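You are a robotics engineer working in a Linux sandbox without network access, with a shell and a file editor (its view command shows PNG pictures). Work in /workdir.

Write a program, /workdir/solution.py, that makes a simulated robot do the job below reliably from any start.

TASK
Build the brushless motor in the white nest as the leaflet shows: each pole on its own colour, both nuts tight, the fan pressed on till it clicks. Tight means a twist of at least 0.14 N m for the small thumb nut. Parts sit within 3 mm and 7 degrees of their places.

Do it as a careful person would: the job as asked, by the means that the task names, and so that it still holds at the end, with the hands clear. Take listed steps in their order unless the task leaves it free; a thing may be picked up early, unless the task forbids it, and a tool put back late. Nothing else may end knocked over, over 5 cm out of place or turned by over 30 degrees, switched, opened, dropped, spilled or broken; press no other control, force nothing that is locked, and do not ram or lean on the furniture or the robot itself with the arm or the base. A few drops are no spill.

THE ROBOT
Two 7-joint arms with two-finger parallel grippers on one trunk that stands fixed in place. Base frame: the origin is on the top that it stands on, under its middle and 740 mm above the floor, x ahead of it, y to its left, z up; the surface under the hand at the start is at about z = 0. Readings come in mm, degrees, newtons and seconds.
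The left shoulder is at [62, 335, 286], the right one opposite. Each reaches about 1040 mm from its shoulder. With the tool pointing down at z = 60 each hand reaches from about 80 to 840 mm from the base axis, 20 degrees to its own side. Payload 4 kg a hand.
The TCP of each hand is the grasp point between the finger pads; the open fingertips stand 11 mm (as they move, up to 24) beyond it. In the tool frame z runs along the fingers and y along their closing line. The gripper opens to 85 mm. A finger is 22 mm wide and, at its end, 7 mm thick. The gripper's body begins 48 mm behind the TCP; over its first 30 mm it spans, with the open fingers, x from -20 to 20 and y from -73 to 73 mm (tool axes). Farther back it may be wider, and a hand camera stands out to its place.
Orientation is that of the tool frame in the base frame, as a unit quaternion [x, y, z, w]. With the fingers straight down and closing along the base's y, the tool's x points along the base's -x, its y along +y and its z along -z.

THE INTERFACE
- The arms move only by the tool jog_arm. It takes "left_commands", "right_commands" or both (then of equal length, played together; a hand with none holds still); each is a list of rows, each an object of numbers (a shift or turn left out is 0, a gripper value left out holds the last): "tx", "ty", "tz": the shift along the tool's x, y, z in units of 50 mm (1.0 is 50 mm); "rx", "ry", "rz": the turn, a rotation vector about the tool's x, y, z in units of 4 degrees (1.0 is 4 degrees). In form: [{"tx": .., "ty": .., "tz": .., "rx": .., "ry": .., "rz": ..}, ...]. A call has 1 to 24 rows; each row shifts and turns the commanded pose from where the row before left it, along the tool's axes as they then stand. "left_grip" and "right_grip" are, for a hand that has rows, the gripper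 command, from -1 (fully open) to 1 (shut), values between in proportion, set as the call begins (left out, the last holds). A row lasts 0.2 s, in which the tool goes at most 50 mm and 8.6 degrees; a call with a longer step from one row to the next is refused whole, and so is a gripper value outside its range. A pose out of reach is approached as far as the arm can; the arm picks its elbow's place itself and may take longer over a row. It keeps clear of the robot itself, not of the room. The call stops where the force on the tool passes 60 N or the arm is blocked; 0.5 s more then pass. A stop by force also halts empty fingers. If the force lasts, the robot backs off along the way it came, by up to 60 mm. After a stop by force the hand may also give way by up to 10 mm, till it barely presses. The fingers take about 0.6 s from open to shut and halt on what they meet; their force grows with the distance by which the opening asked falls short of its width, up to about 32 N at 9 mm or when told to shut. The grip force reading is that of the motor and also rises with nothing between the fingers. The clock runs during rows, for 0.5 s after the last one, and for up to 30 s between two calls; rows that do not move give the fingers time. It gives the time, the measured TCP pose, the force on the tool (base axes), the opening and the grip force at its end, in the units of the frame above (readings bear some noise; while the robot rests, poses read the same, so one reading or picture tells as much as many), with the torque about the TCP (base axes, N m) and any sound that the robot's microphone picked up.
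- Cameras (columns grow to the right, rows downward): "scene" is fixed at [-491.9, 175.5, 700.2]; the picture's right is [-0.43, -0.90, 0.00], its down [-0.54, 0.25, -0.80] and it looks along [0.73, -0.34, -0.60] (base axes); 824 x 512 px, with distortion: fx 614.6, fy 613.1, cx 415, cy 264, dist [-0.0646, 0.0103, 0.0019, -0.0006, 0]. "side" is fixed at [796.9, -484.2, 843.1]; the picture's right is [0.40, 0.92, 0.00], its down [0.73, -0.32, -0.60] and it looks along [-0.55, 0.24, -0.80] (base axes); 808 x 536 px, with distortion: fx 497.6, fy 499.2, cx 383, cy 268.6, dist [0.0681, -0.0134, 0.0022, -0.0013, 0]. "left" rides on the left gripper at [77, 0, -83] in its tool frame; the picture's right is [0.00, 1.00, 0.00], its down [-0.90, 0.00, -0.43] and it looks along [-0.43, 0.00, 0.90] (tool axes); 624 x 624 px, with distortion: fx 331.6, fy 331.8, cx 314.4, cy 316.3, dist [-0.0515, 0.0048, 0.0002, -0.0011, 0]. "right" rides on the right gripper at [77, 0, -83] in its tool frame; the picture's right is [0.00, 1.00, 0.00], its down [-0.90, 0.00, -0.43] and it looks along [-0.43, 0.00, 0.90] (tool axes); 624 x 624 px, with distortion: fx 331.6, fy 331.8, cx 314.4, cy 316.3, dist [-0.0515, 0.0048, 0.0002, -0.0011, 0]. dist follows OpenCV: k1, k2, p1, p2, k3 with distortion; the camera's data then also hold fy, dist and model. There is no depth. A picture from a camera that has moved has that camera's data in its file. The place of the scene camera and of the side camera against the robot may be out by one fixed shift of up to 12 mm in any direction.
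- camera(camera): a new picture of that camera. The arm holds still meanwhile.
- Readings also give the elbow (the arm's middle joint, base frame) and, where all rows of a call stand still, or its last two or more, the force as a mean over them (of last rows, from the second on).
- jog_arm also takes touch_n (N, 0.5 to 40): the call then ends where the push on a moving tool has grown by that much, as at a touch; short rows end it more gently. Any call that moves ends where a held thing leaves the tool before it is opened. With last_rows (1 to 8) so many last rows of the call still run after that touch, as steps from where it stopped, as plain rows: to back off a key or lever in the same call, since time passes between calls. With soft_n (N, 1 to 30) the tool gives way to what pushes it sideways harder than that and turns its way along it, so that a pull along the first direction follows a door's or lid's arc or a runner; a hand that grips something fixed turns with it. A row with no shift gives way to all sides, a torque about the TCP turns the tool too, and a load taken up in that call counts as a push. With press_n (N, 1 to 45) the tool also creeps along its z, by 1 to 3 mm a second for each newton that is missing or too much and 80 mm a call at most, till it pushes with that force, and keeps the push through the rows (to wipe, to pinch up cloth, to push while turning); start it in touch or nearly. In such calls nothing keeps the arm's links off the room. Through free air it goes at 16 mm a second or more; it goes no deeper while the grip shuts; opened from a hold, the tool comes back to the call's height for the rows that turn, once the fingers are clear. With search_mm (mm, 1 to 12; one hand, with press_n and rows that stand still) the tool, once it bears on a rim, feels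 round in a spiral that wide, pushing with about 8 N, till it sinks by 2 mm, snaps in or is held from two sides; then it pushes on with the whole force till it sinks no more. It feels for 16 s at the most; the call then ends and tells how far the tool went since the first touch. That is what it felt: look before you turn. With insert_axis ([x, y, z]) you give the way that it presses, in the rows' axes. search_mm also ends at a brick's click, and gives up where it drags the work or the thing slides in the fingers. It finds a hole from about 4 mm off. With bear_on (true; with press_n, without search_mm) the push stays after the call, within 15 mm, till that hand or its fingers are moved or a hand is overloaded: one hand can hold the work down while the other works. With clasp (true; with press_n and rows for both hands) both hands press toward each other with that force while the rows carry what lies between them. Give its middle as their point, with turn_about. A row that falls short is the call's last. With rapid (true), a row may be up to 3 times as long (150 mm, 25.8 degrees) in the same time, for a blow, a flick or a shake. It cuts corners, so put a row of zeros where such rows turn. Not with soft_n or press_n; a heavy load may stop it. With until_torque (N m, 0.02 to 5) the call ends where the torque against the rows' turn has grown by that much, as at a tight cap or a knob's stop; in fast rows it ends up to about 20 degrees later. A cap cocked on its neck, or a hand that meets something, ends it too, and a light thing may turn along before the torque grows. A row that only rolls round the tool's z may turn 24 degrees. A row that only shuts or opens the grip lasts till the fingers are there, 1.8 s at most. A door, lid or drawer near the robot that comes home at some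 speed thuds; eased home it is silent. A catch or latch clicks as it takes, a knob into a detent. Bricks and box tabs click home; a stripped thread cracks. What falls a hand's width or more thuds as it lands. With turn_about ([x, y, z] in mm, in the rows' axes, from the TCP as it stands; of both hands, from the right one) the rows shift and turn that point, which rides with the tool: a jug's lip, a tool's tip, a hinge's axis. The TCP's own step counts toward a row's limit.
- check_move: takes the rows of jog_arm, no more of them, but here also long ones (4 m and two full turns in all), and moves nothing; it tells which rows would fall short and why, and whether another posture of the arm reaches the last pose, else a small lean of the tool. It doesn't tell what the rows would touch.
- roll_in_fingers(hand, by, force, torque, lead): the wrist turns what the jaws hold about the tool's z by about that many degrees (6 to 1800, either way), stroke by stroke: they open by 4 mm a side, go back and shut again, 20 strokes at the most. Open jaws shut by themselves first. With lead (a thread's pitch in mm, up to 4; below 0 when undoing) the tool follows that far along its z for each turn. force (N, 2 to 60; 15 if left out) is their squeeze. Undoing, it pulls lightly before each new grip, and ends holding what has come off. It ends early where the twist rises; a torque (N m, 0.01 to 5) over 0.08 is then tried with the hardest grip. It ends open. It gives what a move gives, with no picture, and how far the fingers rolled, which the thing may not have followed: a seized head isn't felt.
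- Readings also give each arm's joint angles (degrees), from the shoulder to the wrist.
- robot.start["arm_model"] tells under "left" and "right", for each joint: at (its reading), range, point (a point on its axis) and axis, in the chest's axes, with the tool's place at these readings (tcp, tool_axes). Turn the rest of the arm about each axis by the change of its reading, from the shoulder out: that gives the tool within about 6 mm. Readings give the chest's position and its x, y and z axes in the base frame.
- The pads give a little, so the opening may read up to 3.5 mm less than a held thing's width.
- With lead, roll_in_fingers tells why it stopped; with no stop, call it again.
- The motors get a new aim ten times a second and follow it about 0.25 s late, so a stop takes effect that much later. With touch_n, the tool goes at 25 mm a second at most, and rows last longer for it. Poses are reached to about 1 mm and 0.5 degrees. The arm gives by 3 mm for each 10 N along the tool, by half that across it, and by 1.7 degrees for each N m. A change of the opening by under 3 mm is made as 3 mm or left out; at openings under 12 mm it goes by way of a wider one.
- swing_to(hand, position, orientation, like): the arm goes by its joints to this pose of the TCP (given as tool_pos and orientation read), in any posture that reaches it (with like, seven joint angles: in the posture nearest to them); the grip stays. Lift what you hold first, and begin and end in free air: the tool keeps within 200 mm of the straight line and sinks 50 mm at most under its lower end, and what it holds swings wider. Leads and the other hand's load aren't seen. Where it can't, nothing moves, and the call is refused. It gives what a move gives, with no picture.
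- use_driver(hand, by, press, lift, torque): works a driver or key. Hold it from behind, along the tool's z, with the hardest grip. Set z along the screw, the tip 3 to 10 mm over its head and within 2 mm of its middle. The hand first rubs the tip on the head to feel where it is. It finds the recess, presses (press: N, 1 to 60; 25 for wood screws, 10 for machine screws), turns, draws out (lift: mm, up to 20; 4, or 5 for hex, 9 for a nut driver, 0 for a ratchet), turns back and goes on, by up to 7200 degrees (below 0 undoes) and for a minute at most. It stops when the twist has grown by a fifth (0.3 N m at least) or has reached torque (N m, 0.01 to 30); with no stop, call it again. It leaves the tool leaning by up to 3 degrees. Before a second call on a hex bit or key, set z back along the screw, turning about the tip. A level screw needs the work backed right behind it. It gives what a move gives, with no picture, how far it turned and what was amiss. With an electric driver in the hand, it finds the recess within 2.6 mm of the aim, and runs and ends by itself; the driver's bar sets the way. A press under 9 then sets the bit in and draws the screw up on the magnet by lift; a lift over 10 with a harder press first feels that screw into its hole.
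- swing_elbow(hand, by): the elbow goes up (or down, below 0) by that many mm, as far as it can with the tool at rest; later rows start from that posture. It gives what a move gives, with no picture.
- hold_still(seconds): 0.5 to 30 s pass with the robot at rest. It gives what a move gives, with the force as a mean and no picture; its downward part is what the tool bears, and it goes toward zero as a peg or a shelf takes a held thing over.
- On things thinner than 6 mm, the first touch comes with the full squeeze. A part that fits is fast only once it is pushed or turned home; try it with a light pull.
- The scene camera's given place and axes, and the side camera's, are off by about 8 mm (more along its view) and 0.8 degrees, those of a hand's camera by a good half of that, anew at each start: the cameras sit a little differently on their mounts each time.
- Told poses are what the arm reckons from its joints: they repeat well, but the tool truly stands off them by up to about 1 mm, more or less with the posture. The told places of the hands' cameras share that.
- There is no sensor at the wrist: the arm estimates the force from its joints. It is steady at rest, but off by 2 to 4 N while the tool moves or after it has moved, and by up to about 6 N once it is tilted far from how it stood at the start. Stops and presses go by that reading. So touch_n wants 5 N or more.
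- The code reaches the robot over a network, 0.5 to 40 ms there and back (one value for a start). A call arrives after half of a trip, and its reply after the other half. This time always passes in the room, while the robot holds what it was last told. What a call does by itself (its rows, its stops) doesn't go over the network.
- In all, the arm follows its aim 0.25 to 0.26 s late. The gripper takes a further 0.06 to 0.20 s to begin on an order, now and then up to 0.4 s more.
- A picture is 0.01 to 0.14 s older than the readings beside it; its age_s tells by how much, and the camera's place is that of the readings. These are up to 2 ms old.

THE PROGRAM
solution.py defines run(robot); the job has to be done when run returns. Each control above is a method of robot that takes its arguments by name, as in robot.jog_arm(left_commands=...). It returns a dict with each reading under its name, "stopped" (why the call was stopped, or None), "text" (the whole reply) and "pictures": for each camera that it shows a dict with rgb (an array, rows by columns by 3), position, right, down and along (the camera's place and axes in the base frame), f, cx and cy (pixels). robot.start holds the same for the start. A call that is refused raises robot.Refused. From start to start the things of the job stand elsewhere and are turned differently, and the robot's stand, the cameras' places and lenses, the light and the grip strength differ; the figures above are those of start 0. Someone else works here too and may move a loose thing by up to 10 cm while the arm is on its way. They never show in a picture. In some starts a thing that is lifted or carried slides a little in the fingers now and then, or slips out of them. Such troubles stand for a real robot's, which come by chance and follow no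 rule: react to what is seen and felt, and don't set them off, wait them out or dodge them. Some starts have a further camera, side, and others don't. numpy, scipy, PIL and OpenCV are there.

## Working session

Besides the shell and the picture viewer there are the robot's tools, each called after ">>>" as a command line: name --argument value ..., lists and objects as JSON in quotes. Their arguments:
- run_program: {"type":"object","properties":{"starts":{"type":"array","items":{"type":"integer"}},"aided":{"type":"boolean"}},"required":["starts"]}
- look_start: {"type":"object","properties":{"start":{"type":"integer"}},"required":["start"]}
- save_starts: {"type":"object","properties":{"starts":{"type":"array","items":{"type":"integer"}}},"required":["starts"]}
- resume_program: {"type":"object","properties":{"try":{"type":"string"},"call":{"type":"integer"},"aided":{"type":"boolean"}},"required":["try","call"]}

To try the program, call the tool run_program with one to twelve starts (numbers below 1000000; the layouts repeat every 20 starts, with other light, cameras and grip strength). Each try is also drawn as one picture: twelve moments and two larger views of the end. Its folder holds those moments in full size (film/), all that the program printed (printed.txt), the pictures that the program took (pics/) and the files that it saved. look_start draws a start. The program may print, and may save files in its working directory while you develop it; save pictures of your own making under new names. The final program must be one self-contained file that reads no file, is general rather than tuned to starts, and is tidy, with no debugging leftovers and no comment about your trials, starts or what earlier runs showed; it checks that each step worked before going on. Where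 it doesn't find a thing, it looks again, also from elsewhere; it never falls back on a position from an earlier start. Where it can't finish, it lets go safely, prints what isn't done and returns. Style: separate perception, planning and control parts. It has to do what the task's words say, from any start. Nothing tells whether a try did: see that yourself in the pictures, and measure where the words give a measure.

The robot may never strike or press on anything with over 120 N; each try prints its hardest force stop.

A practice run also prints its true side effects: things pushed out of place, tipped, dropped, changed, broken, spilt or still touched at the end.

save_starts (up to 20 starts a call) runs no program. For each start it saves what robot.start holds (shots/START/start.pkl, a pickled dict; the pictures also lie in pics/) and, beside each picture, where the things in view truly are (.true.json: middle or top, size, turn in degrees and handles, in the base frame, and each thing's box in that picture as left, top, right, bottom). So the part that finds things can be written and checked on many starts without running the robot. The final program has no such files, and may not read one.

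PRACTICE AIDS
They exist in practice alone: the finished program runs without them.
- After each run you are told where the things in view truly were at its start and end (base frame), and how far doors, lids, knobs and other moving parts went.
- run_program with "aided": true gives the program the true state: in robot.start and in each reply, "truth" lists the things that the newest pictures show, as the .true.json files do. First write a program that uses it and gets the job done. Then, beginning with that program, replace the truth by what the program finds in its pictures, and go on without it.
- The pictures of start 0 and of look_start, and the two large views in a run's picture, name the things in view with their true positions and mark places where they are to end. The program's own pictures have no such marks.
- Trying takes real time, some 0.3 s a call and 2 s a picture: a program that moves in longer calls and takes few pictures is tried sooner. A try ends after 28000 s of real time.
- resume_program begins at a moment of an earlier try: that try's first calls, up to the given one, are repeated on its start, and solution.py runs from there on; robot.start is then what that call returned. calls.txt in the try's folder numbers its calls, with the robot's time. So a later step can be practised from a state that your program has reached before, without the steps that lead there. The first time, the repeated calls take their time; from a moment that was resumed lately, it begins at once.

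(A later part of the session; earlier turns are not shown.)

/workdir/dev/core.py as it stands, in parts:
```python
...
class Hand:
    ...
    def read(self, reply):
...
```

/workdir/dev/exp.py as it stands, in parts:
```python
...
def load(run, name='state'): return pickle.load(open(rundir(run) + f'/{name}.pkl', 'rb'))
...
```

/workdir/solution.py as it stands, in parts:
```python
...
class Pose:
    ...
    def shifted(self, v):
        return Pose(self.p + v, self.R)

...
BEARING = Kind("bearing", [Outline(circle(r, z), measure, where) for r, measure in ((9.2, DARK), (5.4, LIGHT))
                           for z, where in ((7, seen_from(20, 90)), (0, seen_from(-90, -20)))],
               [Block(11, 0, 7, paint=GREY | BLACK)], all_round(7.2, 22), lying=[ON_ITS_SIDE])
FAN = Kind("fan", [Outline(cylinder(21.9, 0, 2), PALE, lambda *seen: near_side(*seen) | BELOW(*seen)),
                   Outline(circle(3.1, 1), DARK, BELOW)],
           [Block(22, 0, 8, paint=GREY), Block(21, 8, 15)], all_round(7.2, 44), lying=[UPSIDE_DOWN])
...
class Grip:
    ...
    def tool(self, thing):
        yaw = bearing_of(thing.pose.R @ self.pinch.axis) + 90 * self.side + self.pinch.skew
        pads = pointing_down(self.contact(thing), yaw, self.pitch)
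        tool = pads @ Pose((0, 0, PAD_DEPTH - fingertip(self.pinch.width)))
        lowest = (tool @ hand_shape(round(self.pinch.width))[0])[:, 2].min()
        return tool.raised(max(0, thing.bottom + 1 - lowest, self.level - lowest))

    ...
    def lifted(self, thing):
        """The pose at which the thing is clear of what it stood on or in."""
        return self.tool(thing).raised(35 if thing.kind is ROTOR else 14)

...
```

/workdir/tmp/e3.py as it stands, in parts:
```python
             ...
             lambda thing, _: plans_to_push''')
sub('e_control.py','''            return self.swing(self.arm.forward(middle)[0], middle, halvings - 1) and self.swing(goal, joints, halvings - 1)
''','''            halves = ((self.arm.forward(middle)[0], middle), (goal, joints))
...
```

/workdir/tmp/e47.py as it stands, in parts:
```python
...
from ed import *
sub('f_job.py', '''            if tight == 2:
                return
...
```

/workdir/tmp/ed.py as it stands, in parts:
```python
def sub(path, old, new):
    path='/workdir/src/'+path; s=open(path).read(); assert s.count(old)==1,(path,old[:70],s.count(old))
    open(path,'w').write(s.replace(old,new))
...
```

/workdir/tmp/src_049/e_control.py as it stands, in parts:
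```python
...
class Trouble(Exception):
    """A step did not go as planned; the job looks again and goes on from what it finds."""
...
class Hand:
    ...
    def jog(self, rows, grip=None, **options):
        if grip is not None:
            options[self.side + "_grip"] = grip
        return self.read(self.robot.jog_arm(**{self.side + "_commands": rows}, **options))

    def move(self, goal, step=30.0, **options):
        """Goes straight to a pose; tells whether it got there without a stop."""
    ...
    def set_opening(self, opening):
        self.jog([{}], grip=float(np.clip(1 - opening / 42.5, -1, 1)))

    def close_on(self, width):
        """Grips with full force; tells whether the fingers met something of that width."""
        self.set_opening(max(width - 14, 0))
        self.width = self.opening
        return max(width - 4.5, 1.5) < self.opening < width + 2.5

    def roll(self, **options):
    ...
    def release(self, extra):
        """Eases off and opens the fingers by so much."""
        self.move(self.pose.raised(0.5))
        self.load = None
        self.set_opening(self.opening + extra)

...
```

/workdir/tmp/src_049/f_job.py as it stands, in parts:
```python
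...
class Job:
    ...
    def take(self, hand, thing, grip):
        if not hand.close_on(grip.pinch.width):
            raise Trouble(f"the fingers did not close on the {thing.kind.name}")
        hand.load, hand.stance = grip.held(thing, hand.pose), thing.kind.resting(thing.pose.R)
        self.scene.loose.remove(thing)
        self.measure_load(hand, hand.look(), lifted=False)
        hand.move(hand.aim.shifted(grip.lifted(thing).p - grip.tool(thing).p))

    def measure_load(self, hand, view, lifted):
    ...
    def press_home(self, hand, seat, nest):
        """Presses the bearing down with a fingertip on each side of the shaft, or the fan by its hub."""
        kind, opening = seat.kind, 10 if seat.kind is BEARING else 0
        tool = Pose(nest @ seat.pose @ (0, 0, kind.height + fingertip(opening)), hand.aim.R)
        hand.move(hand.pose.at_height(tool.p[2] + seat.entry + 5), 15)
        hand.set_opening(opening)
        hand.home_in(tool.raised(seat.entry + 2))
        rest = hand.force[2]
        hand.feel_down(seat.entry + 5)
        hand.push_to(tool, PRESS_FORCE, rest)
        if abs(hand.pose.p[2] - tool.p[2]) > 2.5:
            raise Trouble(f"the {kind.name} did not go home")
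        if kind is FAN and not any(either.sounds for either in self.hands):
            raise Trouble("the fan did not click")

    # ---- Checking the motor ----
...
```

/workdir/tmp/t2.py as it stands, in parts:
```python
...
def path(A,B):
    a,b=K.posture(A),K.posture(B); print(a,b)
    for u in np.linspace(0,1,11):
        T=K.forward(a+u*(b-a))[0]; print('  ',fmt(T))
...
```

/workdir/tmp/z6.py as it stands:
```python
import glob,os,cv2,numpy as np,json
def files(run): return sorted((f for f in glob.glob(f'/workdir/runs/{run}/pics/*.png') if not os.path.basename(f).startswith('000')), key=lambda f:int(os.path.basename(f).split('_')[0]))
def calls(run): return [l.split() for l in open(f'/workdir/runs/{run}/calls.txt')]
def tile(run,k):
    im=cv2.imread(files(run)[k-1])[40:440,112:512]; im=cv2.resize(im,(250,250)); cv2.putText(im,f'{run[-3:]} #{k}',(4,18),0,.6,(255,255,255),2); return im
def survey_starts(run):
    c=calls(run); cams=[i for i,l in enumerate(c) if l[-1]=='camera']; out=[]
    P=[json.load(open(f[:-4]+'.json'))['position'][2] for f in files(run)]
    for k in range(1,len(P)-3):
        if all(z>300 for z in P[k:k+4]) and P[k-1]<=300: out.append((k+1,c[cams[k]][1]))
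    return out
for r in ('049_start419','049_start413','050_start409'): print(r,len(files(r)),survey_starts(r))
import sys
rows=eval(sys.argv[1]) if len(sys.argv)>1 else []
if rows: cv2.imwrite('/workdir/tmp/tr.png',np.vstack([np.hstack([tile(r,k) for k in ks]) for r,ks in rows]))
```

View /workdir/tmp/tr.png

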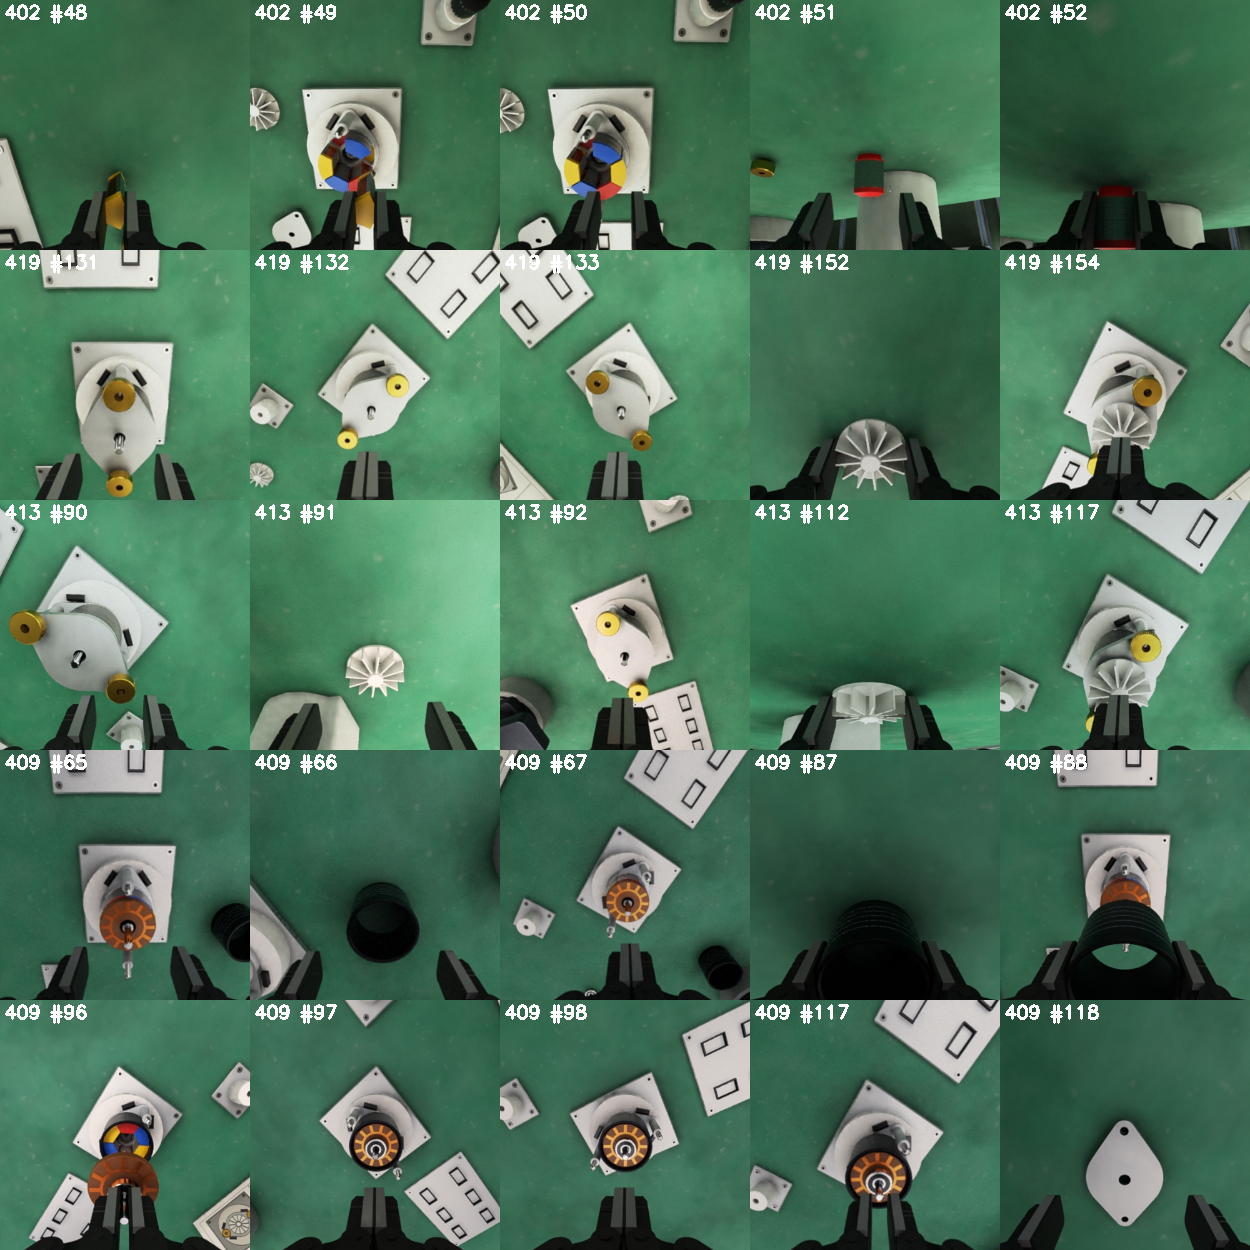

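```bash
cd /workdir; python3 tmp/z6.py "[('050_start409',[89,90,91,92,93]),('050_start409',[94,95,96,97,98]),('050_start409',[99,100,115,116,117]),('049_start419',[126,127,128,129,130]),('049_start419',[131,134,135,151,153])]" >/dev/null; python3 - <<'EOF'
import glob,os,json
def files(run): return sorted((f for f in glob.glob(f'/workdir/runs/{run}/pics/*.json') if not os.path.basename(f).startswith('000')), key=lambda f:int(os.path.basename(f).split('_')[0]))
for run,a,b in (('050_start409',89,101),('049_start419',126,136)):
    c=[l.split() for l in open(f'/workdir/runs/{run}/calls.txt')]; cams=[i for i,l in enumerate(c) if l[-1]=='camera']; F=files(run)
    for k in range(a,b+1):
        i=cams[k-1]; j=cams[k-2]
        print(run[-3:],k,os.path.basename(F[k-1]),'call',c[i][0],'t',c[i][1],[round(x) for x in json.load(open(F[k-1]))['position']],' '.join(f"{l[-1][0]}{float(l[1])-float(c[n+j][1]):.1f}" for n,l in enumerate(c[j+1:i])))
EOF
```

```text
409 89 425_right.json call 379 t 731.2 [302, -127, 233] j1.0 j0.7 j0.7 j5.6 j0.7 j1.4 j1.5
409 90 429_right.json call 382 t 737.1 [300, 109, 147] j3.4 s2.5
409 91 436_right.json call 389 t 743.2 [301, 108, 107] j0.8 j1.9 j0.7 j0.8 j0.7 j1.1
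409 92 440_right.json call 393 t 747.8 [300, -129, 236] j0.7 s2.9 j0.9
409 93 477_right.json call 429 t 778.0 [298, -128, 233] j0.7 j0.7 j0.8 j1.9 j0.7 j0.7 j0.7 j0.8 j0.7 j0.7 j0.8 j0.7 j1.4 j0.9 j1.2 j0.7 j0.7 j0.8 j2.0 j0.8 j0.7 j0.7 j0.8 j0.7 j0.7 j0.7 j0.8 j0.7 j0.7 j0.8 j1.2 j0.7 j0.7 j0.8 j1.1
409 94 480_right.json call 432 t 787.7 [350, 8, 291] j1.4 s8.3
409 95 482_right.json call 434 t 792.6 [370, -84, 291] s4.8
409 96 484_right.json call 436 t 801.2 [257, 13, 290] s8.5
409 97 490_right.json call 442 t 810.5 [350, 8, 291] j1.7 j0.9 j0.7 j1.1 s4.9
409 98 492_right.json call 444 t 815.3 [370, -84, 290] s4.8
409 99 495_right.json call 446 t 823.9 [257, 12, 291] s8.6
409 100 498_right.json call 449 t 826.4 [275, 22, 283] j0.8 s1.7
409 101 501_right.json call 452 t 831.7 [-119, -223, 435] j1.7 s3.5
419 126 669_left.json call 613 t 1443.4 [364, 432, 123] j20.8 s4.5
419 127 676_left.json call 620 t 1449.9 [348, 418, 76] j1.0 j2.4 j0.7 j0.8 j0.7 j0.9
419 128 679_left.json call 623 t 1452.5 [451, 327, 94] j0.7 s1.9
419 129 689_left.json call 633 t 1466.8 [425, 280, 152] j0.7 j0.7 j0.7 j2.4 j0.8 j0.9 j0.9 j5.0 s2.2
419 130 696_left.json call 640 t 1472.9 [423, 279, 106] j0.8 j2.2 j0.7 j0.7 j0.8 j0.9
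419 131 700_left.json call 644 t 1478.9 [300, -28, 234] j1.3 s3.8 j0.9
419 132 719_left.json call 663 t 1500.6 [350, -10, 291] j0.8 j0.7 j0.7 j2.7 j0.8 j0.9 j1.1 j1.5 j0.7 j0.7 j0.8 j2.5 j0.7 j0.9 j1.1 j0.9 j0.9 s3.3
419 133 721_left.json call 665 t 1505.5 [256, -15, 290] s4.9
419 134 723_left.json call 667 t 1514.2 [370, 81, 290] s8.6
419 135 727_left.json call 670 t 1523.2 [274, -24, 282] j1.2 s7.8
419 136 729_left.json call 672 t 1526.6 [-77, 172, 434] s3.4
```

View /workdir/tmp/tr.png

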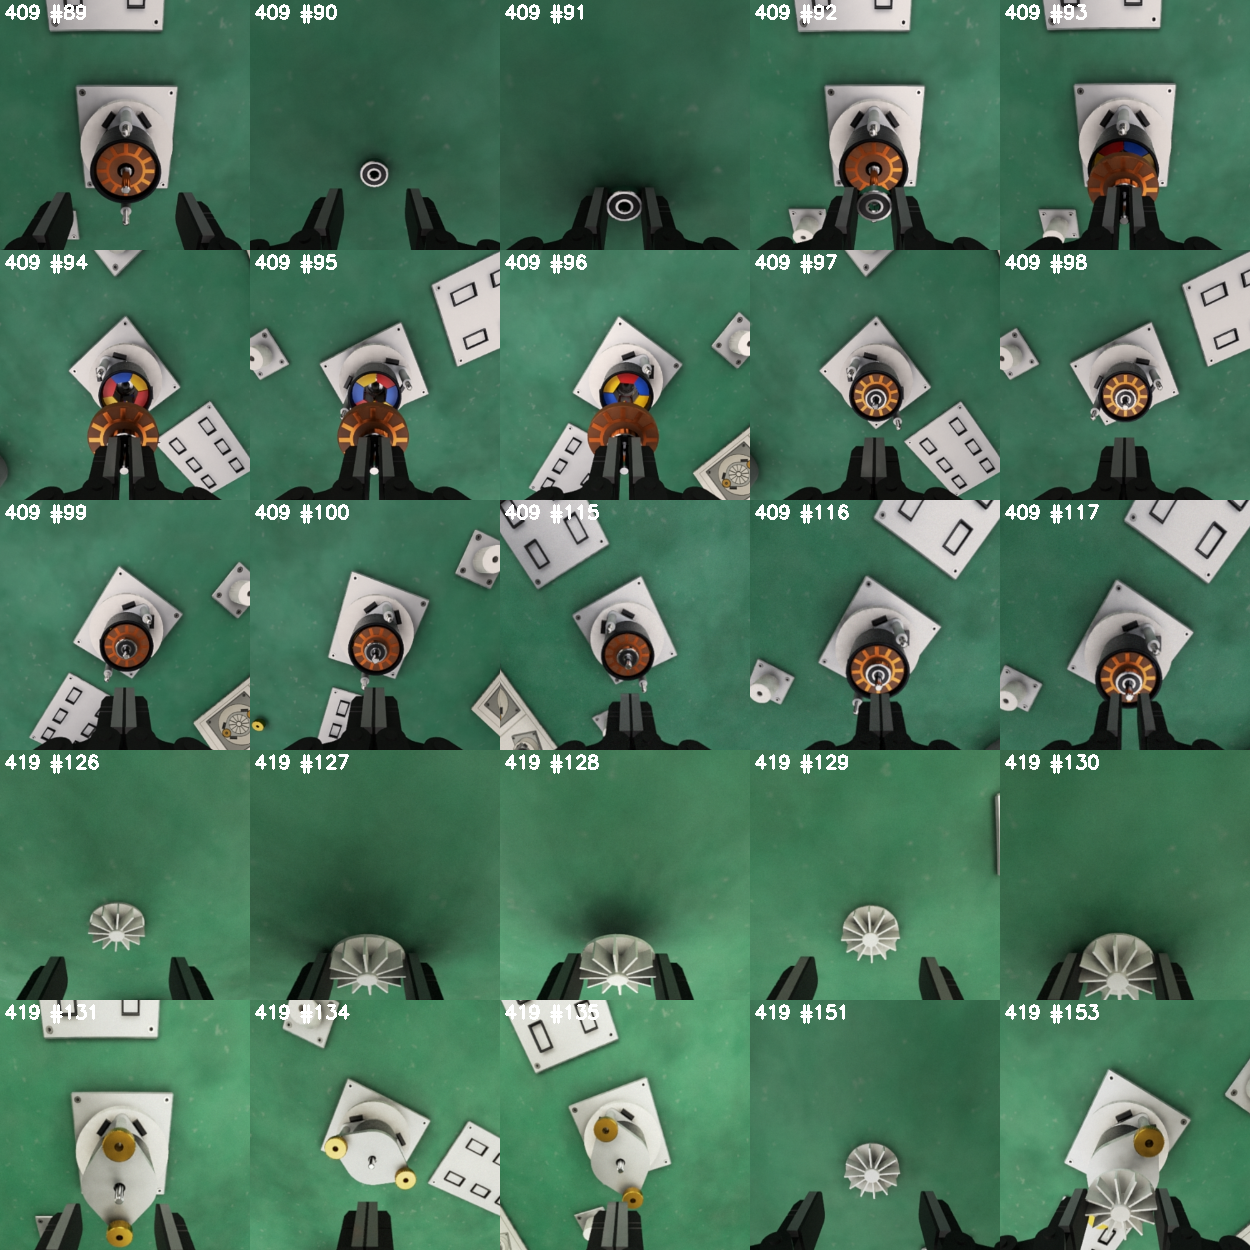

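```bash
cd /workdir; python3 - <<'EOF'
import glob,re,os
for d in sorted(glob.glob('runs/04[2-8]_start*')):
    if not os.path.exists(d+'/moves.txt'): continue
    L=open(d+'/moves.txt').read().splitlines()
    out=[]
    for i,l in enumerate(L):
        if "_grip': 0.76}" in l:
            ws=[re.search(r' w (\S+)',m).group(1) for m in L[i:i+22]]
            j=next((k for k,m in enumerate(L[i+1:i+22],1) if '_grip' in m or 'swing' in m),22)
            out.append('press w '+' '.join(ws[:j]))
    for i,l in enumerate(L):
        if "_grip': 0.29}" in l and 38<float(re.search(r' w (\S+)',l).group(1)):
            out.append('fan '+' -> '.join(re.search(r'(-?[\d.]+)\s*\] F (\[.*?\]) w (\S+)',m).expand(r'z\1 F\2 w\3') for m in L[i-1:i+2]))
    print(d[5:],' || '.join(re.sub(' +',' ',o) for o in out)[:330])
EOF
grep -h "force" runs/0[34]*/moves.txt | grep -v "touch_n\|roll_" | cut -c1-220 | head -12
```

```text
042_start201 press w 10.4 10.4 10.4 10.4 10.4 10.4 10.4 10.4 10.4 10.4 10.4 10.4 10.4 10.4 10.4 10.8 10.8 8.3 8.3 8.3 10.4 10.4 || fan z23.2 F[ 1.3 -1.5 2. ] w60.5 -> z23.2 F[ 1.2 -1.4 2.3] w43.6 -> z37.2 F[ 0. -0.9 0.7] w43.6
042_start204 press w 22.4 21.6 || press w 9.2 9.2 9.2 9.2 9.2 9.2 9.2 9.2 9.2 9.2 9.2 9.2 9.2 9.2 9.2 9.6 9.6 10.0 10.0 9.2 9.2 || fan z23.6 F[-0.8 -0.2 1.3] w60.4 -> z24.1 F[-0.5 -1.8 0.9] w43.2 -> z37.6 F[ 0.4 -1. 0.4] w43.2 || fan z22.6 F[ 0. -1.4 3.2] w60.0 -> z22.7 F[ 0.1 -1.6 3.7] w43.2 -> z36.7 F[-1.2 -2. -0.6] w43.2
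042_start209 press w 10.4 10.4 10.4 10.4 10.4 10.4 10.4 10.4 10.4 10.4 10.4 10.4 10.4 10.4 10.4 10.4 10.7 10.7 10.7 10.7 10.4 10.4 || fan z23.2 F[0.4 1.2 0.4] w60.3 -> z23.2 F[0.3 1.2 0.8] w43.2 -> z36.7 F[ 0.1 -0.2 -0.3] w43.2
042_start213 press w 23.0 21.1 || press w 9.3 9.3 9.3 9.3 9.3 9.3 9.3 9.3 9.3 9.3 9.3 9.3 9.3 9.3 9.3 9.3 9.3 9.6 9.6 9.6 9.3 9.3 || fan z23.7 F[0.8 0. 1.1] w59.2 -> z24.9 F[ 0. -1.2 3.2] w43.5 -> z37.5 F[ 0.7 -1.6 -2.4] w43.5 || fan z23. F[ 1.8 -1.1 -0.2] w60.2 -> z23. F[ 1.8 -1.1 -0.1] w43.2 -> z36.4 F[ 1.2 0.2 -0.3] w43.2
042_start214 press w 24.1 24.1 || press w 10.0 10.0 || press w 24.1 24.1 24.1 || press w 24.1 24.1 || press w 22.0 21.6 || press w 22.0 21.6 || press w 9.6 9.6 9.6 9.6 9.6 9.6 9.6 9.6 9.6 9.6 9.6 9.6 9.6 9.6 9.6 9.6 9.6 10.0 10.0 9.6 9.6 || fan z23.8 F[-2.4 -0.2 1.3] w60.5 -> z23.8 F[-2.3 -0.2 1.3] w42.8 -> z38.1 F[-1.5 1. -1.4] w42.8
042_start217 press w 23.9 23.9 || press w 10.4 10.4 10.4 10.4 10.4 10.4 10.4 10.4 10.4 10.4 10.8 10.8 9.5 9.5 10.4 10.4 || fan z23.8 F[ 2. 3.7 -1. ] w60.5 -> z24. F[ 2. 3.6 -0.5] w42.5 -> z38.4 F[ 2.3 2.3 -2.1] w42.5
043_start200 press w 10.5 10.5 10.5 10.5 10.5 10.5 10.5 10.5 10.5 10.5 10.5 10.5 10.5 10.5 10.5 10.9 8.6 8.6 8.6 10.5 10.5 || fan z22.8 F[-1. 0.2 0.3] w60.5 -> z24. F[-1.4 0. 0.5] w43.3 -> z37.3 F[-2.1 -0.2 -0.4] w43.3
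043_start202 press w 24.2 24.2 || press w 24.2 24.2 || press w 22.2 21.4 || press w 9.4 9.4 9.4 9.4 9.4 9.4 9.4 9.4 9.4 9.4 9.4 9.4 9.4 9.4 9.4 9.4 9.8 9.8 9.8 10.1 10.1 9.4 || fan z22.6 F[ 0. -0.4 0.9] w60.5 -> z22.9 F[ 0. -0.6 1.4] w43.7 -> z36.8 F[-1.7 -1. -1.9] w43.7
043_start205 press w 23.9 23.9 || press w 9.1 9.1 9.1 9.1 9.1 9.1 9.1 9.1 9.5 9.9 9.9 9.1 9.1 || fan z22.8 F[1.1 0.3 0.3] w60.4 -> z23.2 F[1.8 1.1 1.8] w43.7 -> z36.3 F[-0.8 1.8 0.7] w43.7
043_start206 press w 9.1 9.1 9.1 9.1 9.1 9.1 9.1 9.1 9.1 9.1 9.1 9.1 9.1 9.6 9.6 9.9 9.9 9.1 9.1 || fan z22.7 F[ 1.9 -0.5 0.7] w60.5 -> z22.8 F[ 1.8 -0.4 1.1] w43.2 -> z37.5 F[ 1.3 0.1 -0.6] w43.2
043_start207 press w 24.1 24.1 || press w 9.6 9.6 9.6 9.6 9.6 9.6 9.6 9.6 9.6 9.6 9.6 9.6 9.6 9.6 9.6 9.9 9.9 10.6 10.6 9.6 9.6 || fan z23.6 F[-2.7 0.9 2.4] w60.4 -> z24.5 F[-2. 1.3 4.6] w42.9 -> z37.1 F[-1.7 1.8 -0.2] w42.9 || fan z22.5 F[-1.3 0.9 0.9] w60.4 -> z22.6 F[-0.4 1.3 1.4] w43.6 -> z37.1 F[-1.8 0.7 1.6] w43.6
043_start216 press w 24.0 24.0 || press w 22.8 22.4 || press w 10.4 10.4 10.4 10.4 10.4 10.4 10.4 10.4 10.4 10.4 10.4 10.4 10.4 10.4 10.4 10.8 8.8 8.0 8.0 8.0 9.6 9.6 || fan z23.9 F[ 0.2 -1.4 0.1] w59.2 -> z24. F[ 0.1 -1.7 0.4] w42.8 -> z38. F[-0.8 0.2 0. ] w42.8
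048_start236 press w 24.0 24.0 || press w 10.4 10.4 10.4 10.4 10.4 10.4 10.4 10.4 10.4 10.4 10.4 10.4 10.4 10.4 10.4 10.4 10.4 10.4 10.8 10.4 10.4 || fan z22.6 F[0.8 0. 0. ] w60.0 -> z22.6 F[ 0.8 -0.1 0.1] w42.4 -> z36.5 F[ 1.5 -0.6 -0.8] w42.4
048_start301 press w 9.7 9.7 9.7 9.7 9.7 9.7 9.7 9.7 9.7 9.7 9.7 9.7 9.7 9.7 9.7 9.7 9.7 9.9 9.9 9.9 9.9 9.7 || fan z22.4 F[2.9 2.6 0.2] w60.7 -> z23.9 F[2.6 2.6 0.5] w43.7 -> z37.2 F[2.3 0.8 0.5] w43.7
048_start305 press w 24.1 24.1 || press w 9.4 9.4 9.4 9.4 9.4 9.7 9.7 9.7 9.7 9.7 9.7 9.7 9.7 9.7 9.7 9.7 10.1 10.1 9.7 9.4 || fan z22.4 F[1.2 1.9 1.2] w60.5 -> z23.7 F[2. 1.6 0.7] w43.2 -> z36.2 F[ 1.5 1. -0.4] w43.2
048_start307 press w 23.9 23.9 || press w 10.3 10.3 10.3 10.3 10.3 10.3 10.3 10.3 10.3 10.3 10.3 10.3 10.3 10.3 10.3 10.6 10.6 8.4 8.4 9.1 9.1
048_start338 press w 24.1 24.1 24.1 || press w 24.1 24.1 24.1 || press w 10.5 10.5 10.5 10.5 10.5 10.5 10.5 10.5 10.5 10.5 10.5 10.5 10.5 10.5 10.5 10.5 10.9 10.9 9.2 10.5 10.5 || fan z22.6 F[-0.7 -0.5 -0.2] w60.5 -> z22.8 F[-0.9 -0.4 0.4] w43.5 -> z37.3 F[-1.2 0.5 -1.3] w43.5
048_start352 press w 24.0 24.0 || press w 10.5 10.5 10.5 10.5 10.5 10.5 10.5 10.5 10.5 10.5 10.5 10.5 10.5 10.5 10.5 10.5 10.8 8.0 8.0 8.0 8.0 10.5 || fan z23.2 F[-0.3 -0.7 -0.5] w60.5 -> z23.3 F[-0.3 -0.4 -0.2] w43.5 -> z37.6 F[0.8 1.5 0.2] w43.5
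949 jog_a r {'right_grip': 0.01} at [300.7 -55.1  34.4] F [ 0.9 -1.7  6.8] w 35.2 t 1946.0 stopped in row 1 (right hand): the force on the tool passed its limit at 60 N (the reading 
```

```bash
cd /workdir; python3 - <<'EOF'
import cv2,numpy as np,glob
f=lambda r,n:cv2.imread(f'runs/{r}/pics/{n}.png')[230:470,192:432]
ims=[f('050_start409','440_right'),f('050_start409','477_right'),f('050_start409','480_right'),f('049_start419','676_left'),f('049_start419','696_left'),f('049_start419','700_left')]
ims=[cv2.resize(i,(420,420),interpolation=cv2.INTER_CUBIC) for i in ims]
cv2.imwrite('tmp/tr.png',np.vstack([np.hstack(ims[:3]),np.hstack(ims[3:])]))
EOF
grep -n -A4 "def fingertip" src/*.py
```

```text
src/b_vision.py:9:def fingertip(opening):
src/b_vision.py-10-    """How far the fingertips stand beyond the TCP at this opening."""
src/b_vision.py-11-    return float(np.interp(opening, (0, 12, 21, 32, 43, 54, 64, 75, 85),
src/b_vision.py-12-                           (23.8, 24.1, 24.0, 23.2, 22.0, 20.2, 17.9, 14.6, 10.8)))
src/b_vision.py-13-
```

View /workdir/tmp/tr.png

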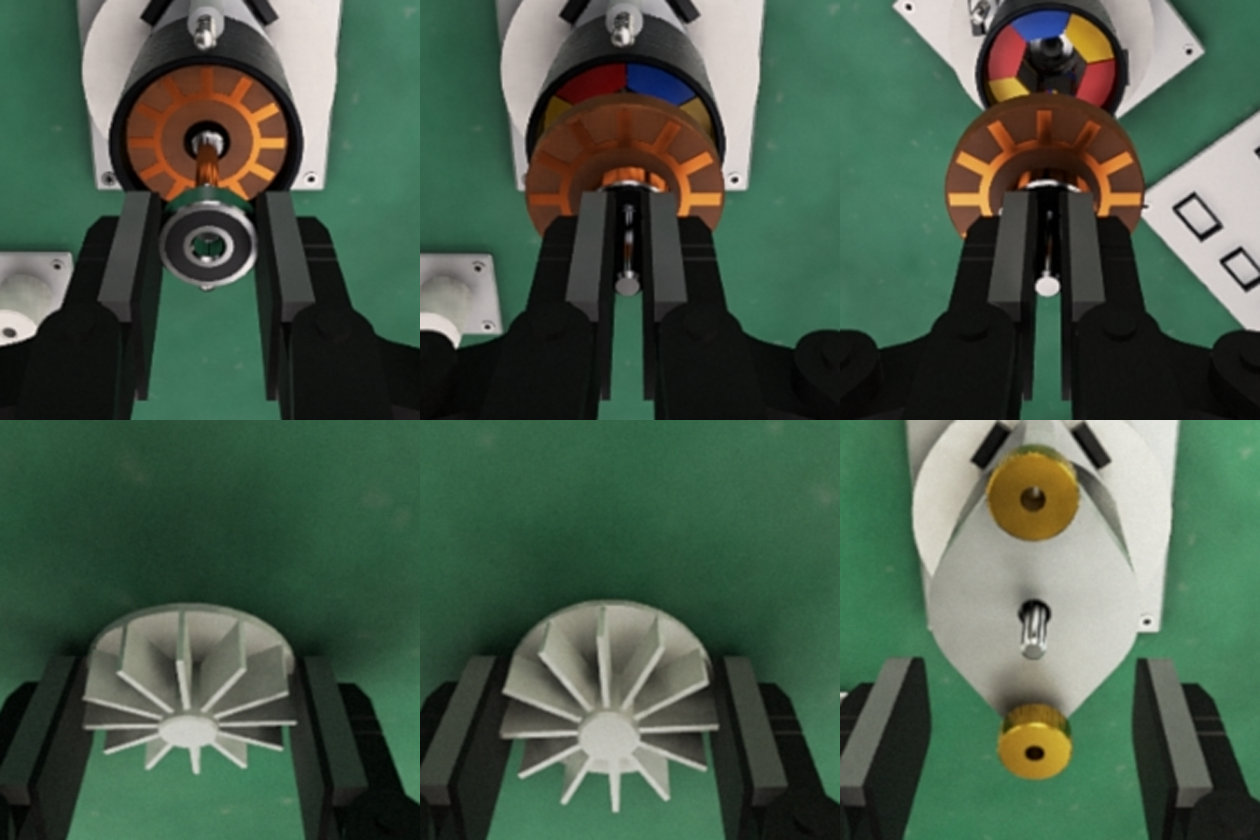

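```bash
cd /workdir; cat > tmp/e51.py <<'EOF'
import sys; sys.path.insert(0,'/workdir/tmp')
from ed import *
sub('f_job.py', '''        if kind is FAN and not any(either.sounds for either in self.hands):
            raise Trouble("the fan did not click")
''', '''        if kind is BEARING:
            hand.release(12)        # the push bends the fingers in, towards the shaft
        elif not any(either.sounds for either in self.hands):
            raise Trouble("the fan did not click")
''')
sub('f_job.py', '''        hand.move(hand.aim.shifted(grip.lifted(thing).p - grip.tool(thing).p))
''', '''        if not hand.move(hand.aim.shifted(grip.lifted(thing).p - grip.tool(thing).p)):
            hand.load = None        # a stop halts the fingers, so their opening proves nothing
            raise Trouble(f"the hand was stopped as it lifted the {thing.kind.name}")
''')
sub('e_control.py', '''        self.jog([{}], grip=float(np.clip(1 - opening / 42.5, -1, 1)))
''', '''        return self.jog([{}], grip=float(np.clip(1 - opening / 42.5, -1, 1)))
''')
sub('e_control.py', '''        self.set_opening(max(width - 14, 0))
        self.width = self.opening
        return max(width - 4.5, 1.5) < self.opening < width + 2.5
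''', '''        unstopped = self.set_opening(max(width - 14, 0))
        self.width = self.opening
        return unstopped and max(width - 4.5, 1.5) < self.opening < width + 2.5
''')
EOF
python3 tmp/e51.py && python3 dev/build.py final && python3 tmp/unused.py; awk 'length>120' solution.py | wc -l; diff tmp/solution_049.py solution.py; cp solution.py tmp/solution_051.py; cp -r src tmp/src_051
echo "-- stops in logged closing / lifting calls:"; python3 - <<'EOF'
import glob,re
n=s=0
for f in sorted(glob.glob('/workdir/runs/04[0-8]_start*/moves.txt')):
    L=open(f).read().splitlines(); idx={int(l.split()[0]):l for l in L}
    for m in re.finditer(r'^\s+(\d+) width',open(f.replace('moves','log')).read(),re.M):
        k=int(m.group(1)); n+=1
        for l in (idx.get(k),idx.get(k+2)):
            if l and re.search(r' t [\d.]+ \S',l): s+=1; print(f.split('/')[-2],l[:170])
print(n,'grips',s,'with a stop or sound')
EOF
```

```text
unused def run
0
1681c1681
<         self.jog([{}], grip=float(np.clip(1 - opening / 42.5, -1, 1)))
---
>         return self.jog([{}], grip=float(np.clip(1 - opening / 42.5, -1, 1)))
1685c1685
<         self.set_opening(max(width - 14, 0))
---
>         unstopped = self.set_opening(max(width - 14, 0))
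1687c1687
<         return max(width - 4.5, 1.5) < self.opening < width + 2.5
---
>         return unstopped and max(width - 4.5, 1.5) < self.opening < width + 2.5
1924c1924,1926
<         hand.move(hand.aim.shifted(grip.lifted(thing).p - grip.tool(thing).p))
---
>         if not hand.move(hand.aim.shifted(grip.lifted(thing).p - grip.tool(thing).p)):
>             hand.load = None        # a stop halts the fingers, so their opening proves nothing
>             raise Trouble(f"the hand was stopped as it lifted the {thing.kind.name}")
2034c2036,2038
<         if kind is FAN and not any(either.sounds for either in self.hands):
---
>         if kind is BEARING:
>             hand.release(12)        # the push bends the fingers in, towards the shaft
>         elif not any(either.sounds for either in self.hands):
-- stops in logged closing / lifting calls:
040_start184 949 jog_a r {'right_grip': 0.01} at [300.7 -55.1  34.4] F [ 0.9 -1.7  6.8] w 35.2 t 1946.0 stopped in row 1 (right hand): the force on the tool passed its limit at 60 N (
043_start202 502 jog_a l  at [395.4 124.9 143.6] F [-0.2  0.4 -2. ] w 0.0 t 1046.8 stopped in row 2 (left hand): the held thing left the tool; the commanded pose is now the  
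433 grips 2 with a stop or sound
```

>>> run_program --starts '[429,439,421,423,425,428]'

```text
start 429: the program ran to its end; ended at 1282 s after 592 calls; force stops 0; side effects: none; picture: runs/051_start429/film.png
truly, at the start (base frame, mm): front flange middle [315.0, 349.0, 36.0], turned 18.0 degrees; red stator pole middle [227.0, -133.0, 18.0], turned -91.0 degrees; yellow stator pole middle [368.0, -309.0, 22.0], turned -40.0 degrees; blue stator pole middle [436.0, -49.0, 18.0], turned -49.0 degrees; red stator pole middle [389.0, -110.0, 18.0], turned -38.0 degrees; yellow stator pole middle [179.0, -203.0, 18.0], turned 47.0 degrees; blue stator pole middle [383.0, -53.0, 18.0], turned -159.0 degrees; magnet rotor middle [395.0, 75.0, 56.0], turned -90.0 degrees; connection ring middle [312.0, 215.0, 6.0], turned -99.0 degrees; stator housing middle [163.0, -14.0, 24.0], turned 106.0 degrees; rear bearing middle [246.0, 163.0, 4.0], turned -178.0 degrees; rear flange middle [558.0, -313.0, 5.0], turned -71.0 degrees; small thumb nut middle [199.0, -362.0, 7.0], turned 86.0 degrees; small thumb nut middle [164.0, -271.0, 7.0], turned -76.0 degrees; cooling fan middle [412.0, 300.0, 8.0], turned 68.0 degrees; leaflet middle [610.0, 77.0, 133.0], turned -96.0 degrees
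truly, at the end (base frame, mm): front flange middle [300.0, -51.0, 68.0], turned -90.0 degrees; red stator pole middle [291.0, -34.0, 58.0], turned 120.0 degrees; yellow stator pole middle [282.0, -51.0, 58.0], turned 179.0 degrees; blue stator pole middle [310.0, -34.0, 58.0], turned 59.0 degrees; blue stator pole middle [291.0, -67.0, 58.0], turned -120.0 degrees; magnet rotor middle [300.0, -51.0, 64.0], turned -121.0 degrees; connection ring middle [301.0, -51.0, 78.0], turned -92.0 degrees; stator housing middle [300.0, -51.0, 64.0], turned 113.0 degrees; rear bearing middle [300.0, -51.0, 90.0], turned 174.0 degrees; rear flange middle [300.0, -51.0, 93.0], turned -90.0 degrees; small thumb nut middle [300.0, -87.0, 104.0], turned 59.0 degrees; small thumb nut middle [300.0, -15.0, 104.0], turned -124.0 degrees; cooling fan middle [300.0, -51.0, 112.0], turned 14.0 degrees
The motor is built.

start 439: the program ran to its end; ended at 1185 s after 549 calls; force stops 0; side effects: none; picture: runs/051_start439/film.png
truly, at the start (base frame, mm): front flange middle [427.0, 10.0, 36.0], turned 77.0 degrees; red stator pole middle [193.0, 12.0, 18.0], turned 31.0 degrees; yellow stator pole middle [414.0, -277.0, 18.0], turned 173.0 degrees; blue stator pole middle [392.0, 91.0, 18.0], turned -111.0 degrees; red stator pole middle [136.0, -36.0, 18.0], turned -108.0 degrees; yellow stator pole middle [475.0, 120.0, 18.0], turned 66.0 degrees; blue stator pole middle [226.0, -34.0, 18.0], turned 142.0 degrees; magnet rotor middle [395.0, 175.0, 56.0], turned -90.0 degrees; connection ring middle [459.0, 177.0, 6.0], turned 107.0 degrees; stator housing middle [195.0, 298.0, 24.0], turned -143.0 degrees; rear bearing middle [471.0, 270.0,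 4.0], turned -56.0 degrees; rear flange middle [417.0, -342.0, 5.0], turned 8.0 degrees; small thumb nut middle [198.0, -226.0, 7.0], turned -177.0 degrees; small thumb nut middle [449.0, -139.0, 7.0], turned 160.0 degrees; cooling fan middle [242.0, 407.0, 8.0], turned -171.0 degrees; leaflet middle [623.0, 89.0, 133.0], turned -96.0 degrees
truly, at the end (base frame, mm): front flange middle [300.0, 50.0, 68.0], turned 91.0 degrees; red stator pole middle [310.0, 34.0, 58.0], turned -60.0 degrees; yellow stator pole middle [282.0, 50.0, 58.0], turned 180.0 degrees; blue stator pole middle [291.0, 34.0, 58.0], turned -121.0 degrees; red stator pole middle [291.0, 66.0, 58.0], turned 121.0 degrees; yellow stator pole middle [319.0, 50.0, 58.0], turned 1.0 degrees; blue stator pole middle [309.0, 67.0, 58.0], turned 62.0 degrees; magnet rotor middle [301.0, 50.0, 64.0], turned -103.0 degrees; connection ring middle [301.0, 51.0, 78.0], turned 91.0 degrees; stator housing middle [300.0, 50.0, 64.0], turned 173.0 degrees; rear bearing middle [300.0, 50.0, 90.0], turned -129.0 degrees; rear flange middle [301.0, 50.0, 93.0], turned 91.0 degrees; small thumb nut middle [300.0, 86.0, 104.0], turned 168.0 degrees; small thumb nut middle [301.0, 14.0, 104.0], turned -167.0 degrees; cooling fan middle [301.0, 50.0, 112.0], turned 142.0 degrees
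The motor is built.

start 421: the program ran to its end; ended at 1382 s after 612 calls; force stops 0; side effects: none; picture: runs/051_start421/film.png
truly, at the start (base frame, mm): front flange middle [105.0, 141.0, 36.0], turned 31.0 degrees; red stator pole middle [377.0, -349.0, 18.0], turned 121.0 degrees; yellow stator pole middle [306.0, 70.0, 18.0], turned -144.0 degrees; blue stator pole middle [420.0, -463.0, 18.0], turned 136.0 degrees; red stator pole middle [214.0, -55.0, 18.0], turned -36.0 degrees; yellow stator pole middle [414.0, -173.0, 18.0], turned -56.0 degrees; blue stator pole middle [422.0, -128.0, 18.0], turned 65.0 degrees; magnet rotor middle [395.0, 75.0, 56.0], turned -90.0 degrees; connection ring middle [326.0, 248.0, 6.0], turned -148.0 degrees; stator housing middle [178.0, 243.0, 24.0], turned 161.0 degrees; rear bearing middle [456.0, -55.0, 4.0], turned 125.0 degrees; rear flange middle [463.0, -313.0, 5.0], turned -113.0 degrees; small thumb nut middle [292.0, -447.0, 7.0], turned 172.0 degrees; small thumb nut middle [135.0, -109.0, 7.0], turned 32.0 degrees; cooling fan middle [220.0, 38.0, 8.0], turned 51.0 degrees; leaflet middle [632.0, -22.0, 133.0], turned -99.0 degrees
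truly, at the end (base frame, mm): front flange middle [300.0, -50.0, 68.0], turned -89.0 degrees; red stator pole middle [290.0, -34.0, 58.0], turned 122.0 degrees; yellow stator pole middle [282.0, -50.0, 58.0], turned -178.0 degrees; blue stator pole middle [309.0, -33.0, 58.0], turned 61.0 degrees; red stator pole middle [310.0, -66.0, 58.0], turned -58.0 degrees; yellow stator pole middle [319.0, -49.0, 58.0], turned 1.0 degrees; blue stator pole middle [292.0, -66.0, 58.0], turned -118.0 degrees; magnet rotor middle [301.0, -50.0, 64.0], turned -102.0 degrees; connection ring middle [300.0, -50.0, 78.0], turned 152.0 degrees; stator housing middle [300.0, -49.0, 64.0], turned 100.0 degrees; rear bearing middle [301.0, -50.0, 90.0], turned 122.0 degrees; rear flange middle [301.0, -50.0, 93.0], turned -89.0 degrees; small thumb nut middle [300.0, -14.0, 104.0], turned -171.0 degrees; small thumb nut middle [301.0, -86.0, 104.0], turned 45.0 degrees; cooling fan middle [301.0, -50.0, 112.0], turned 41.0 degrees
Trouble: the fingers did not close on the thumb nut
The motor is built.

start 423: the program ran to its end; ended at 1481 s after 633 calls; force stops 0; side effects: none; picture: runs/051_start423/film.png
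truly, at the start (base frame, mm): front flange middle [210.0, 193.0, 36.0], turned -128.0 degrees; red stator pole middle [232.0, -250.0, 18.0], turned 87.0 degrees; yellow stator pole middle [167.0, -21.0, 18.0], turned -141.0 degrees; blue stator pole middle [466.0, -104.0, 18.0], turned 166.0 degrees; red stator pole middle [256.0, -161.0, 8.0], turned 46.0 degrees; yellow stator pole middle [492.0, -18.0, 18.0], turned -84.0 degrees; blue stator pole middle [304.0, -342.0, 18.0], turned 43.0 degrees; magnet rotor middle [395.0, 175.0, 56.0], turned -90.0 degrees; connection ring middle [443.0, 460.0, 6.0], turned -59.0 degrees; stator housing middle [382.0, 288.0, 24.0], turned 30.0 degrees; rear bearing middle [246.0, -315.0, 4.0], turned -67.0 degrees; rear flange middle [471.0, -266.0, 5.0], turned 8.0 degrees; small thumb nut middle [150.0, -317.0, 7.0], turned 26.0 degrees; small thumb nut middle [426.0, -22.0, 7.0], turned 88.0 degrees; cooling fan middle [259.0, 332.0, 8.0], turned 140.0 degrees; leaflet middle [643.0, -7.0, 133.0], turned -92.0 degrees
truly, at the end (base frame, mm): front flange middle [300.0, 50.0, 68.0], turned -90.0 degrees; red stator pole middle [310.0, 34.0, 58.0], turned -60.0 degrees; yellow stator pole middle [281.0, 50.0, 58.0], turned 180.0 degrees; blue stator pole middle [310.0, 66.0, 58.0], turned 61.0 degrees; red stator pole middle [291.0, 66.0, 58.0], turned 120.0 degrees; yellow stator pole middle [319.0, 51.0, 58.0], turned 0.0 degrees; magnet rotor middle [300.0, 50.0, 64.0], turned -93.0 degrees; connection ring middle [301.0, 50.0, 78.0], turned -60.0 degrees; stator housing middle [300.0, 50.0, 64.0], turned -37.0 degrees; rear bearing middle [300.0, 50.0, 90.0], turned 23.0 degrees; rear flange middle [301.0,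 50.0, 93.0], turned 90.0 degrees; small thumb nut middle [300.0, 86.0, 104.0], turned -69.0 degrees; small thumb nut middle [301.0, 14.0, 104.0], turned 80.0 degrees; cooling fan middle [300.0, 50.0, 112.0], turned 112.0 degrees
Trouble: the red pole is not where it was
The motor is built.

start 425: the program ran to its end; ended at 1318 s after 594 calls; force stops 0; side effects: none; picture: runs/051_start425/film.png
truly, at the start (base frame, mm): front flange middle [197.0, 489.0, 36.0], turned -140.0 degrees; red stator pole middle [357.0, -182.0, 18.0], turned 38.0 degrees; yellow stator pole middle [228.0, -47.0, 22.0], turned -19.0 degrees; blue stator pole middle [214.0, -233.0, 18.0], turned 177.0 degrees; red stator pole middle [44.0, 74.0, 18.0], turned 103.0 degrees; yellow stator pole middle [62.0, -128.0, 18.0], turned -60.0 degrees; blue stator pole middle [149.0, 133.0, 18.0], turned -69.0 degrees; magnet rotor middle [345.0, 275.0, 56.0], turned -90.0 degrees; connection ring middle [298.0, 500.0, 6.0], turned -100.0 degrees; stator housing middle [394.0, 108.0, 24.0], turned -110.0 degrees; rear bearing middle [165.0, -14.0, 4.0], turned 2.0 degrees; rear flange middle [402.0, -54.0, 5.0], turned -93.0 degrees; small thumb nut middle [116.0, -22.0, 7.0], turned -1.0 degrees; small thumb nut middle [175.0, -240.0, 7.0], turned 91.0 degrees; cooling fan middle [194.0, 316.0, 8.0], turned -52.0 degrees; leaflet middle [571.0, 122.0, 133.0], turned -82.0 degrees
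truly, at the end (base frame, mm): front flange middle [250.0, 150.0, 68.0], turned 90.0 degrees; red stator pole middle [260.0, 134.0, 58.0], turned -59.0 degrees; yellow stator pole middle [231.0, 149.0, 58.0], turned -178.0 degrees; blue stator pole middle [242.0, 134.0, 58.0], turned -120.0 degrees; red stator pole middle [241.0, 166.0, 58.0], turned 121.0 degrees; yellow stator pole middle [269.0, 150.0, 58.0], turned -1.0 degrees; blue stator pole middle [260.0, 167.0, 58.0], turned 60.0 degrees; magnet rotor middle [251.0, 150.0, 64.0], turned -114.0 degrees; connection ring middle [251.0, 150.0, 78.0], turned -179.0 degrees; stator housing middle [251.0, 150.0, 64.0], turned -127.0 degrees; rear bearing middle [251.0, 150.0, 90.0], turned 9.0 degrees; rear flange middle [251.0, 150.0, 93.0], turned -90.0 degrees; small thumb nut middle [251.0, 114.0, 104.0], turned -13.0 degrees; small thumb nut middle [250.0, 186.0, 104.0], turned 54.0 degrees; cooling fan middle [251.0, 150.0, 112.0], turned -77.0 degrees
The motor is built.

start 428: the program ran to its end; ended at 1373 s after 607 calls; force stops 0; side effects: none; picture: runs/051_start428/film.png
truly, at the start (base frame, mm): front flange middle [486.0, 400.0, 36.0], turned 84.0 degrees; red stator pole middle [262.0, -256.0, 18.0], turned 150.0 degrees; yellow stator pole middle [116.0, -232.0, 18.0], turned -173.0 degrees; blue stator pole middle [121.0, -105.0, 18.0], turned -37.0 degrees; red stator pole middle [287.0, 150.0, 18.0], turned 132.0 degrees; yellow stator pole middle [382.0, -269.0, 18.0], turned 95.0 degrees; blue stator pole middle [172.0, -191.0, 18.0], turned -120.0 degrees; magnet rotor middle [395.0, 175.0, 56.0], turned -90.0 degrees; connection ring middle [381.0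, -25.0, 6.0], turned -91.0 degrees; stator housing middle [327.0, 399.0, 24.0], turned 155.0 degrees; rear bearing middle [439.0, -230.0, 4.0], turned -43.0 degrees; rear flange middle [473.0, -111.0, 5.0], turned -162.0 degrees; small thumb nut middle [432.0, 59.0, 7.0], turned -81.0 degrees; small thumb nut middle [137.0, -40.0, 7.0], turned -45.0 degrees; cooling fan middle [262.0, 227.0, 8.0], turned -33.0 degrees; leaflet middle [642.0, -11.0, 133.0], turned -91.0 degrees
truly, at the end (base frame, mm): front flange middle [300.0, 50.0, 68.0], turned 90.0 degrees; red stator pole middle [310.0, 34.0, 58.0], turned -63.0 degrees; yellow stator pole middle [319.0, 49.0, 58.0], turned -1.0 degrees; blue stator pole middle [310.0, 66.0, 58.0], turned 59.0 degrees; red stator pole middle [291.0, 66.0, 58.0], turned 119.0 degrees; yellow stator pole middle [281.0, 50.0, 58.0], turned 180.0 degrees; blue stator pole middle [291.0, 34.0, 58.0], turned -122.0 degrees; magnet rotor middle [300.0, 50.0, 64.0], turned -141.0 degrees; connection ring middle [300.0, 50.0, 78.0], turned -62.0 degrees; stator housing middle [300.0, 50.0, 64.0], turned 104.0 degrees; rear bearing middle [300.0, 49.0, 90.0], turned -110.0 degrees; rear flange middle [300.0, 50.0, 93.0], turned -91.0 degrees; small thumb nut middle [300.0, 14.0, 104.0], turned -116.0 degrees; small thumb nut middle [300.0, 86.0, 104.0], turned -54.0 degrees; cooling fan middle [300.0, 50.0, 112.0], turned -22.0 degrees
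Trouble: the connection ring is not where it was
The motor is built.
```

```bash
cd /workdir; cmp solution.py tmp/solution_051.py && echo same
```

```text
same
```

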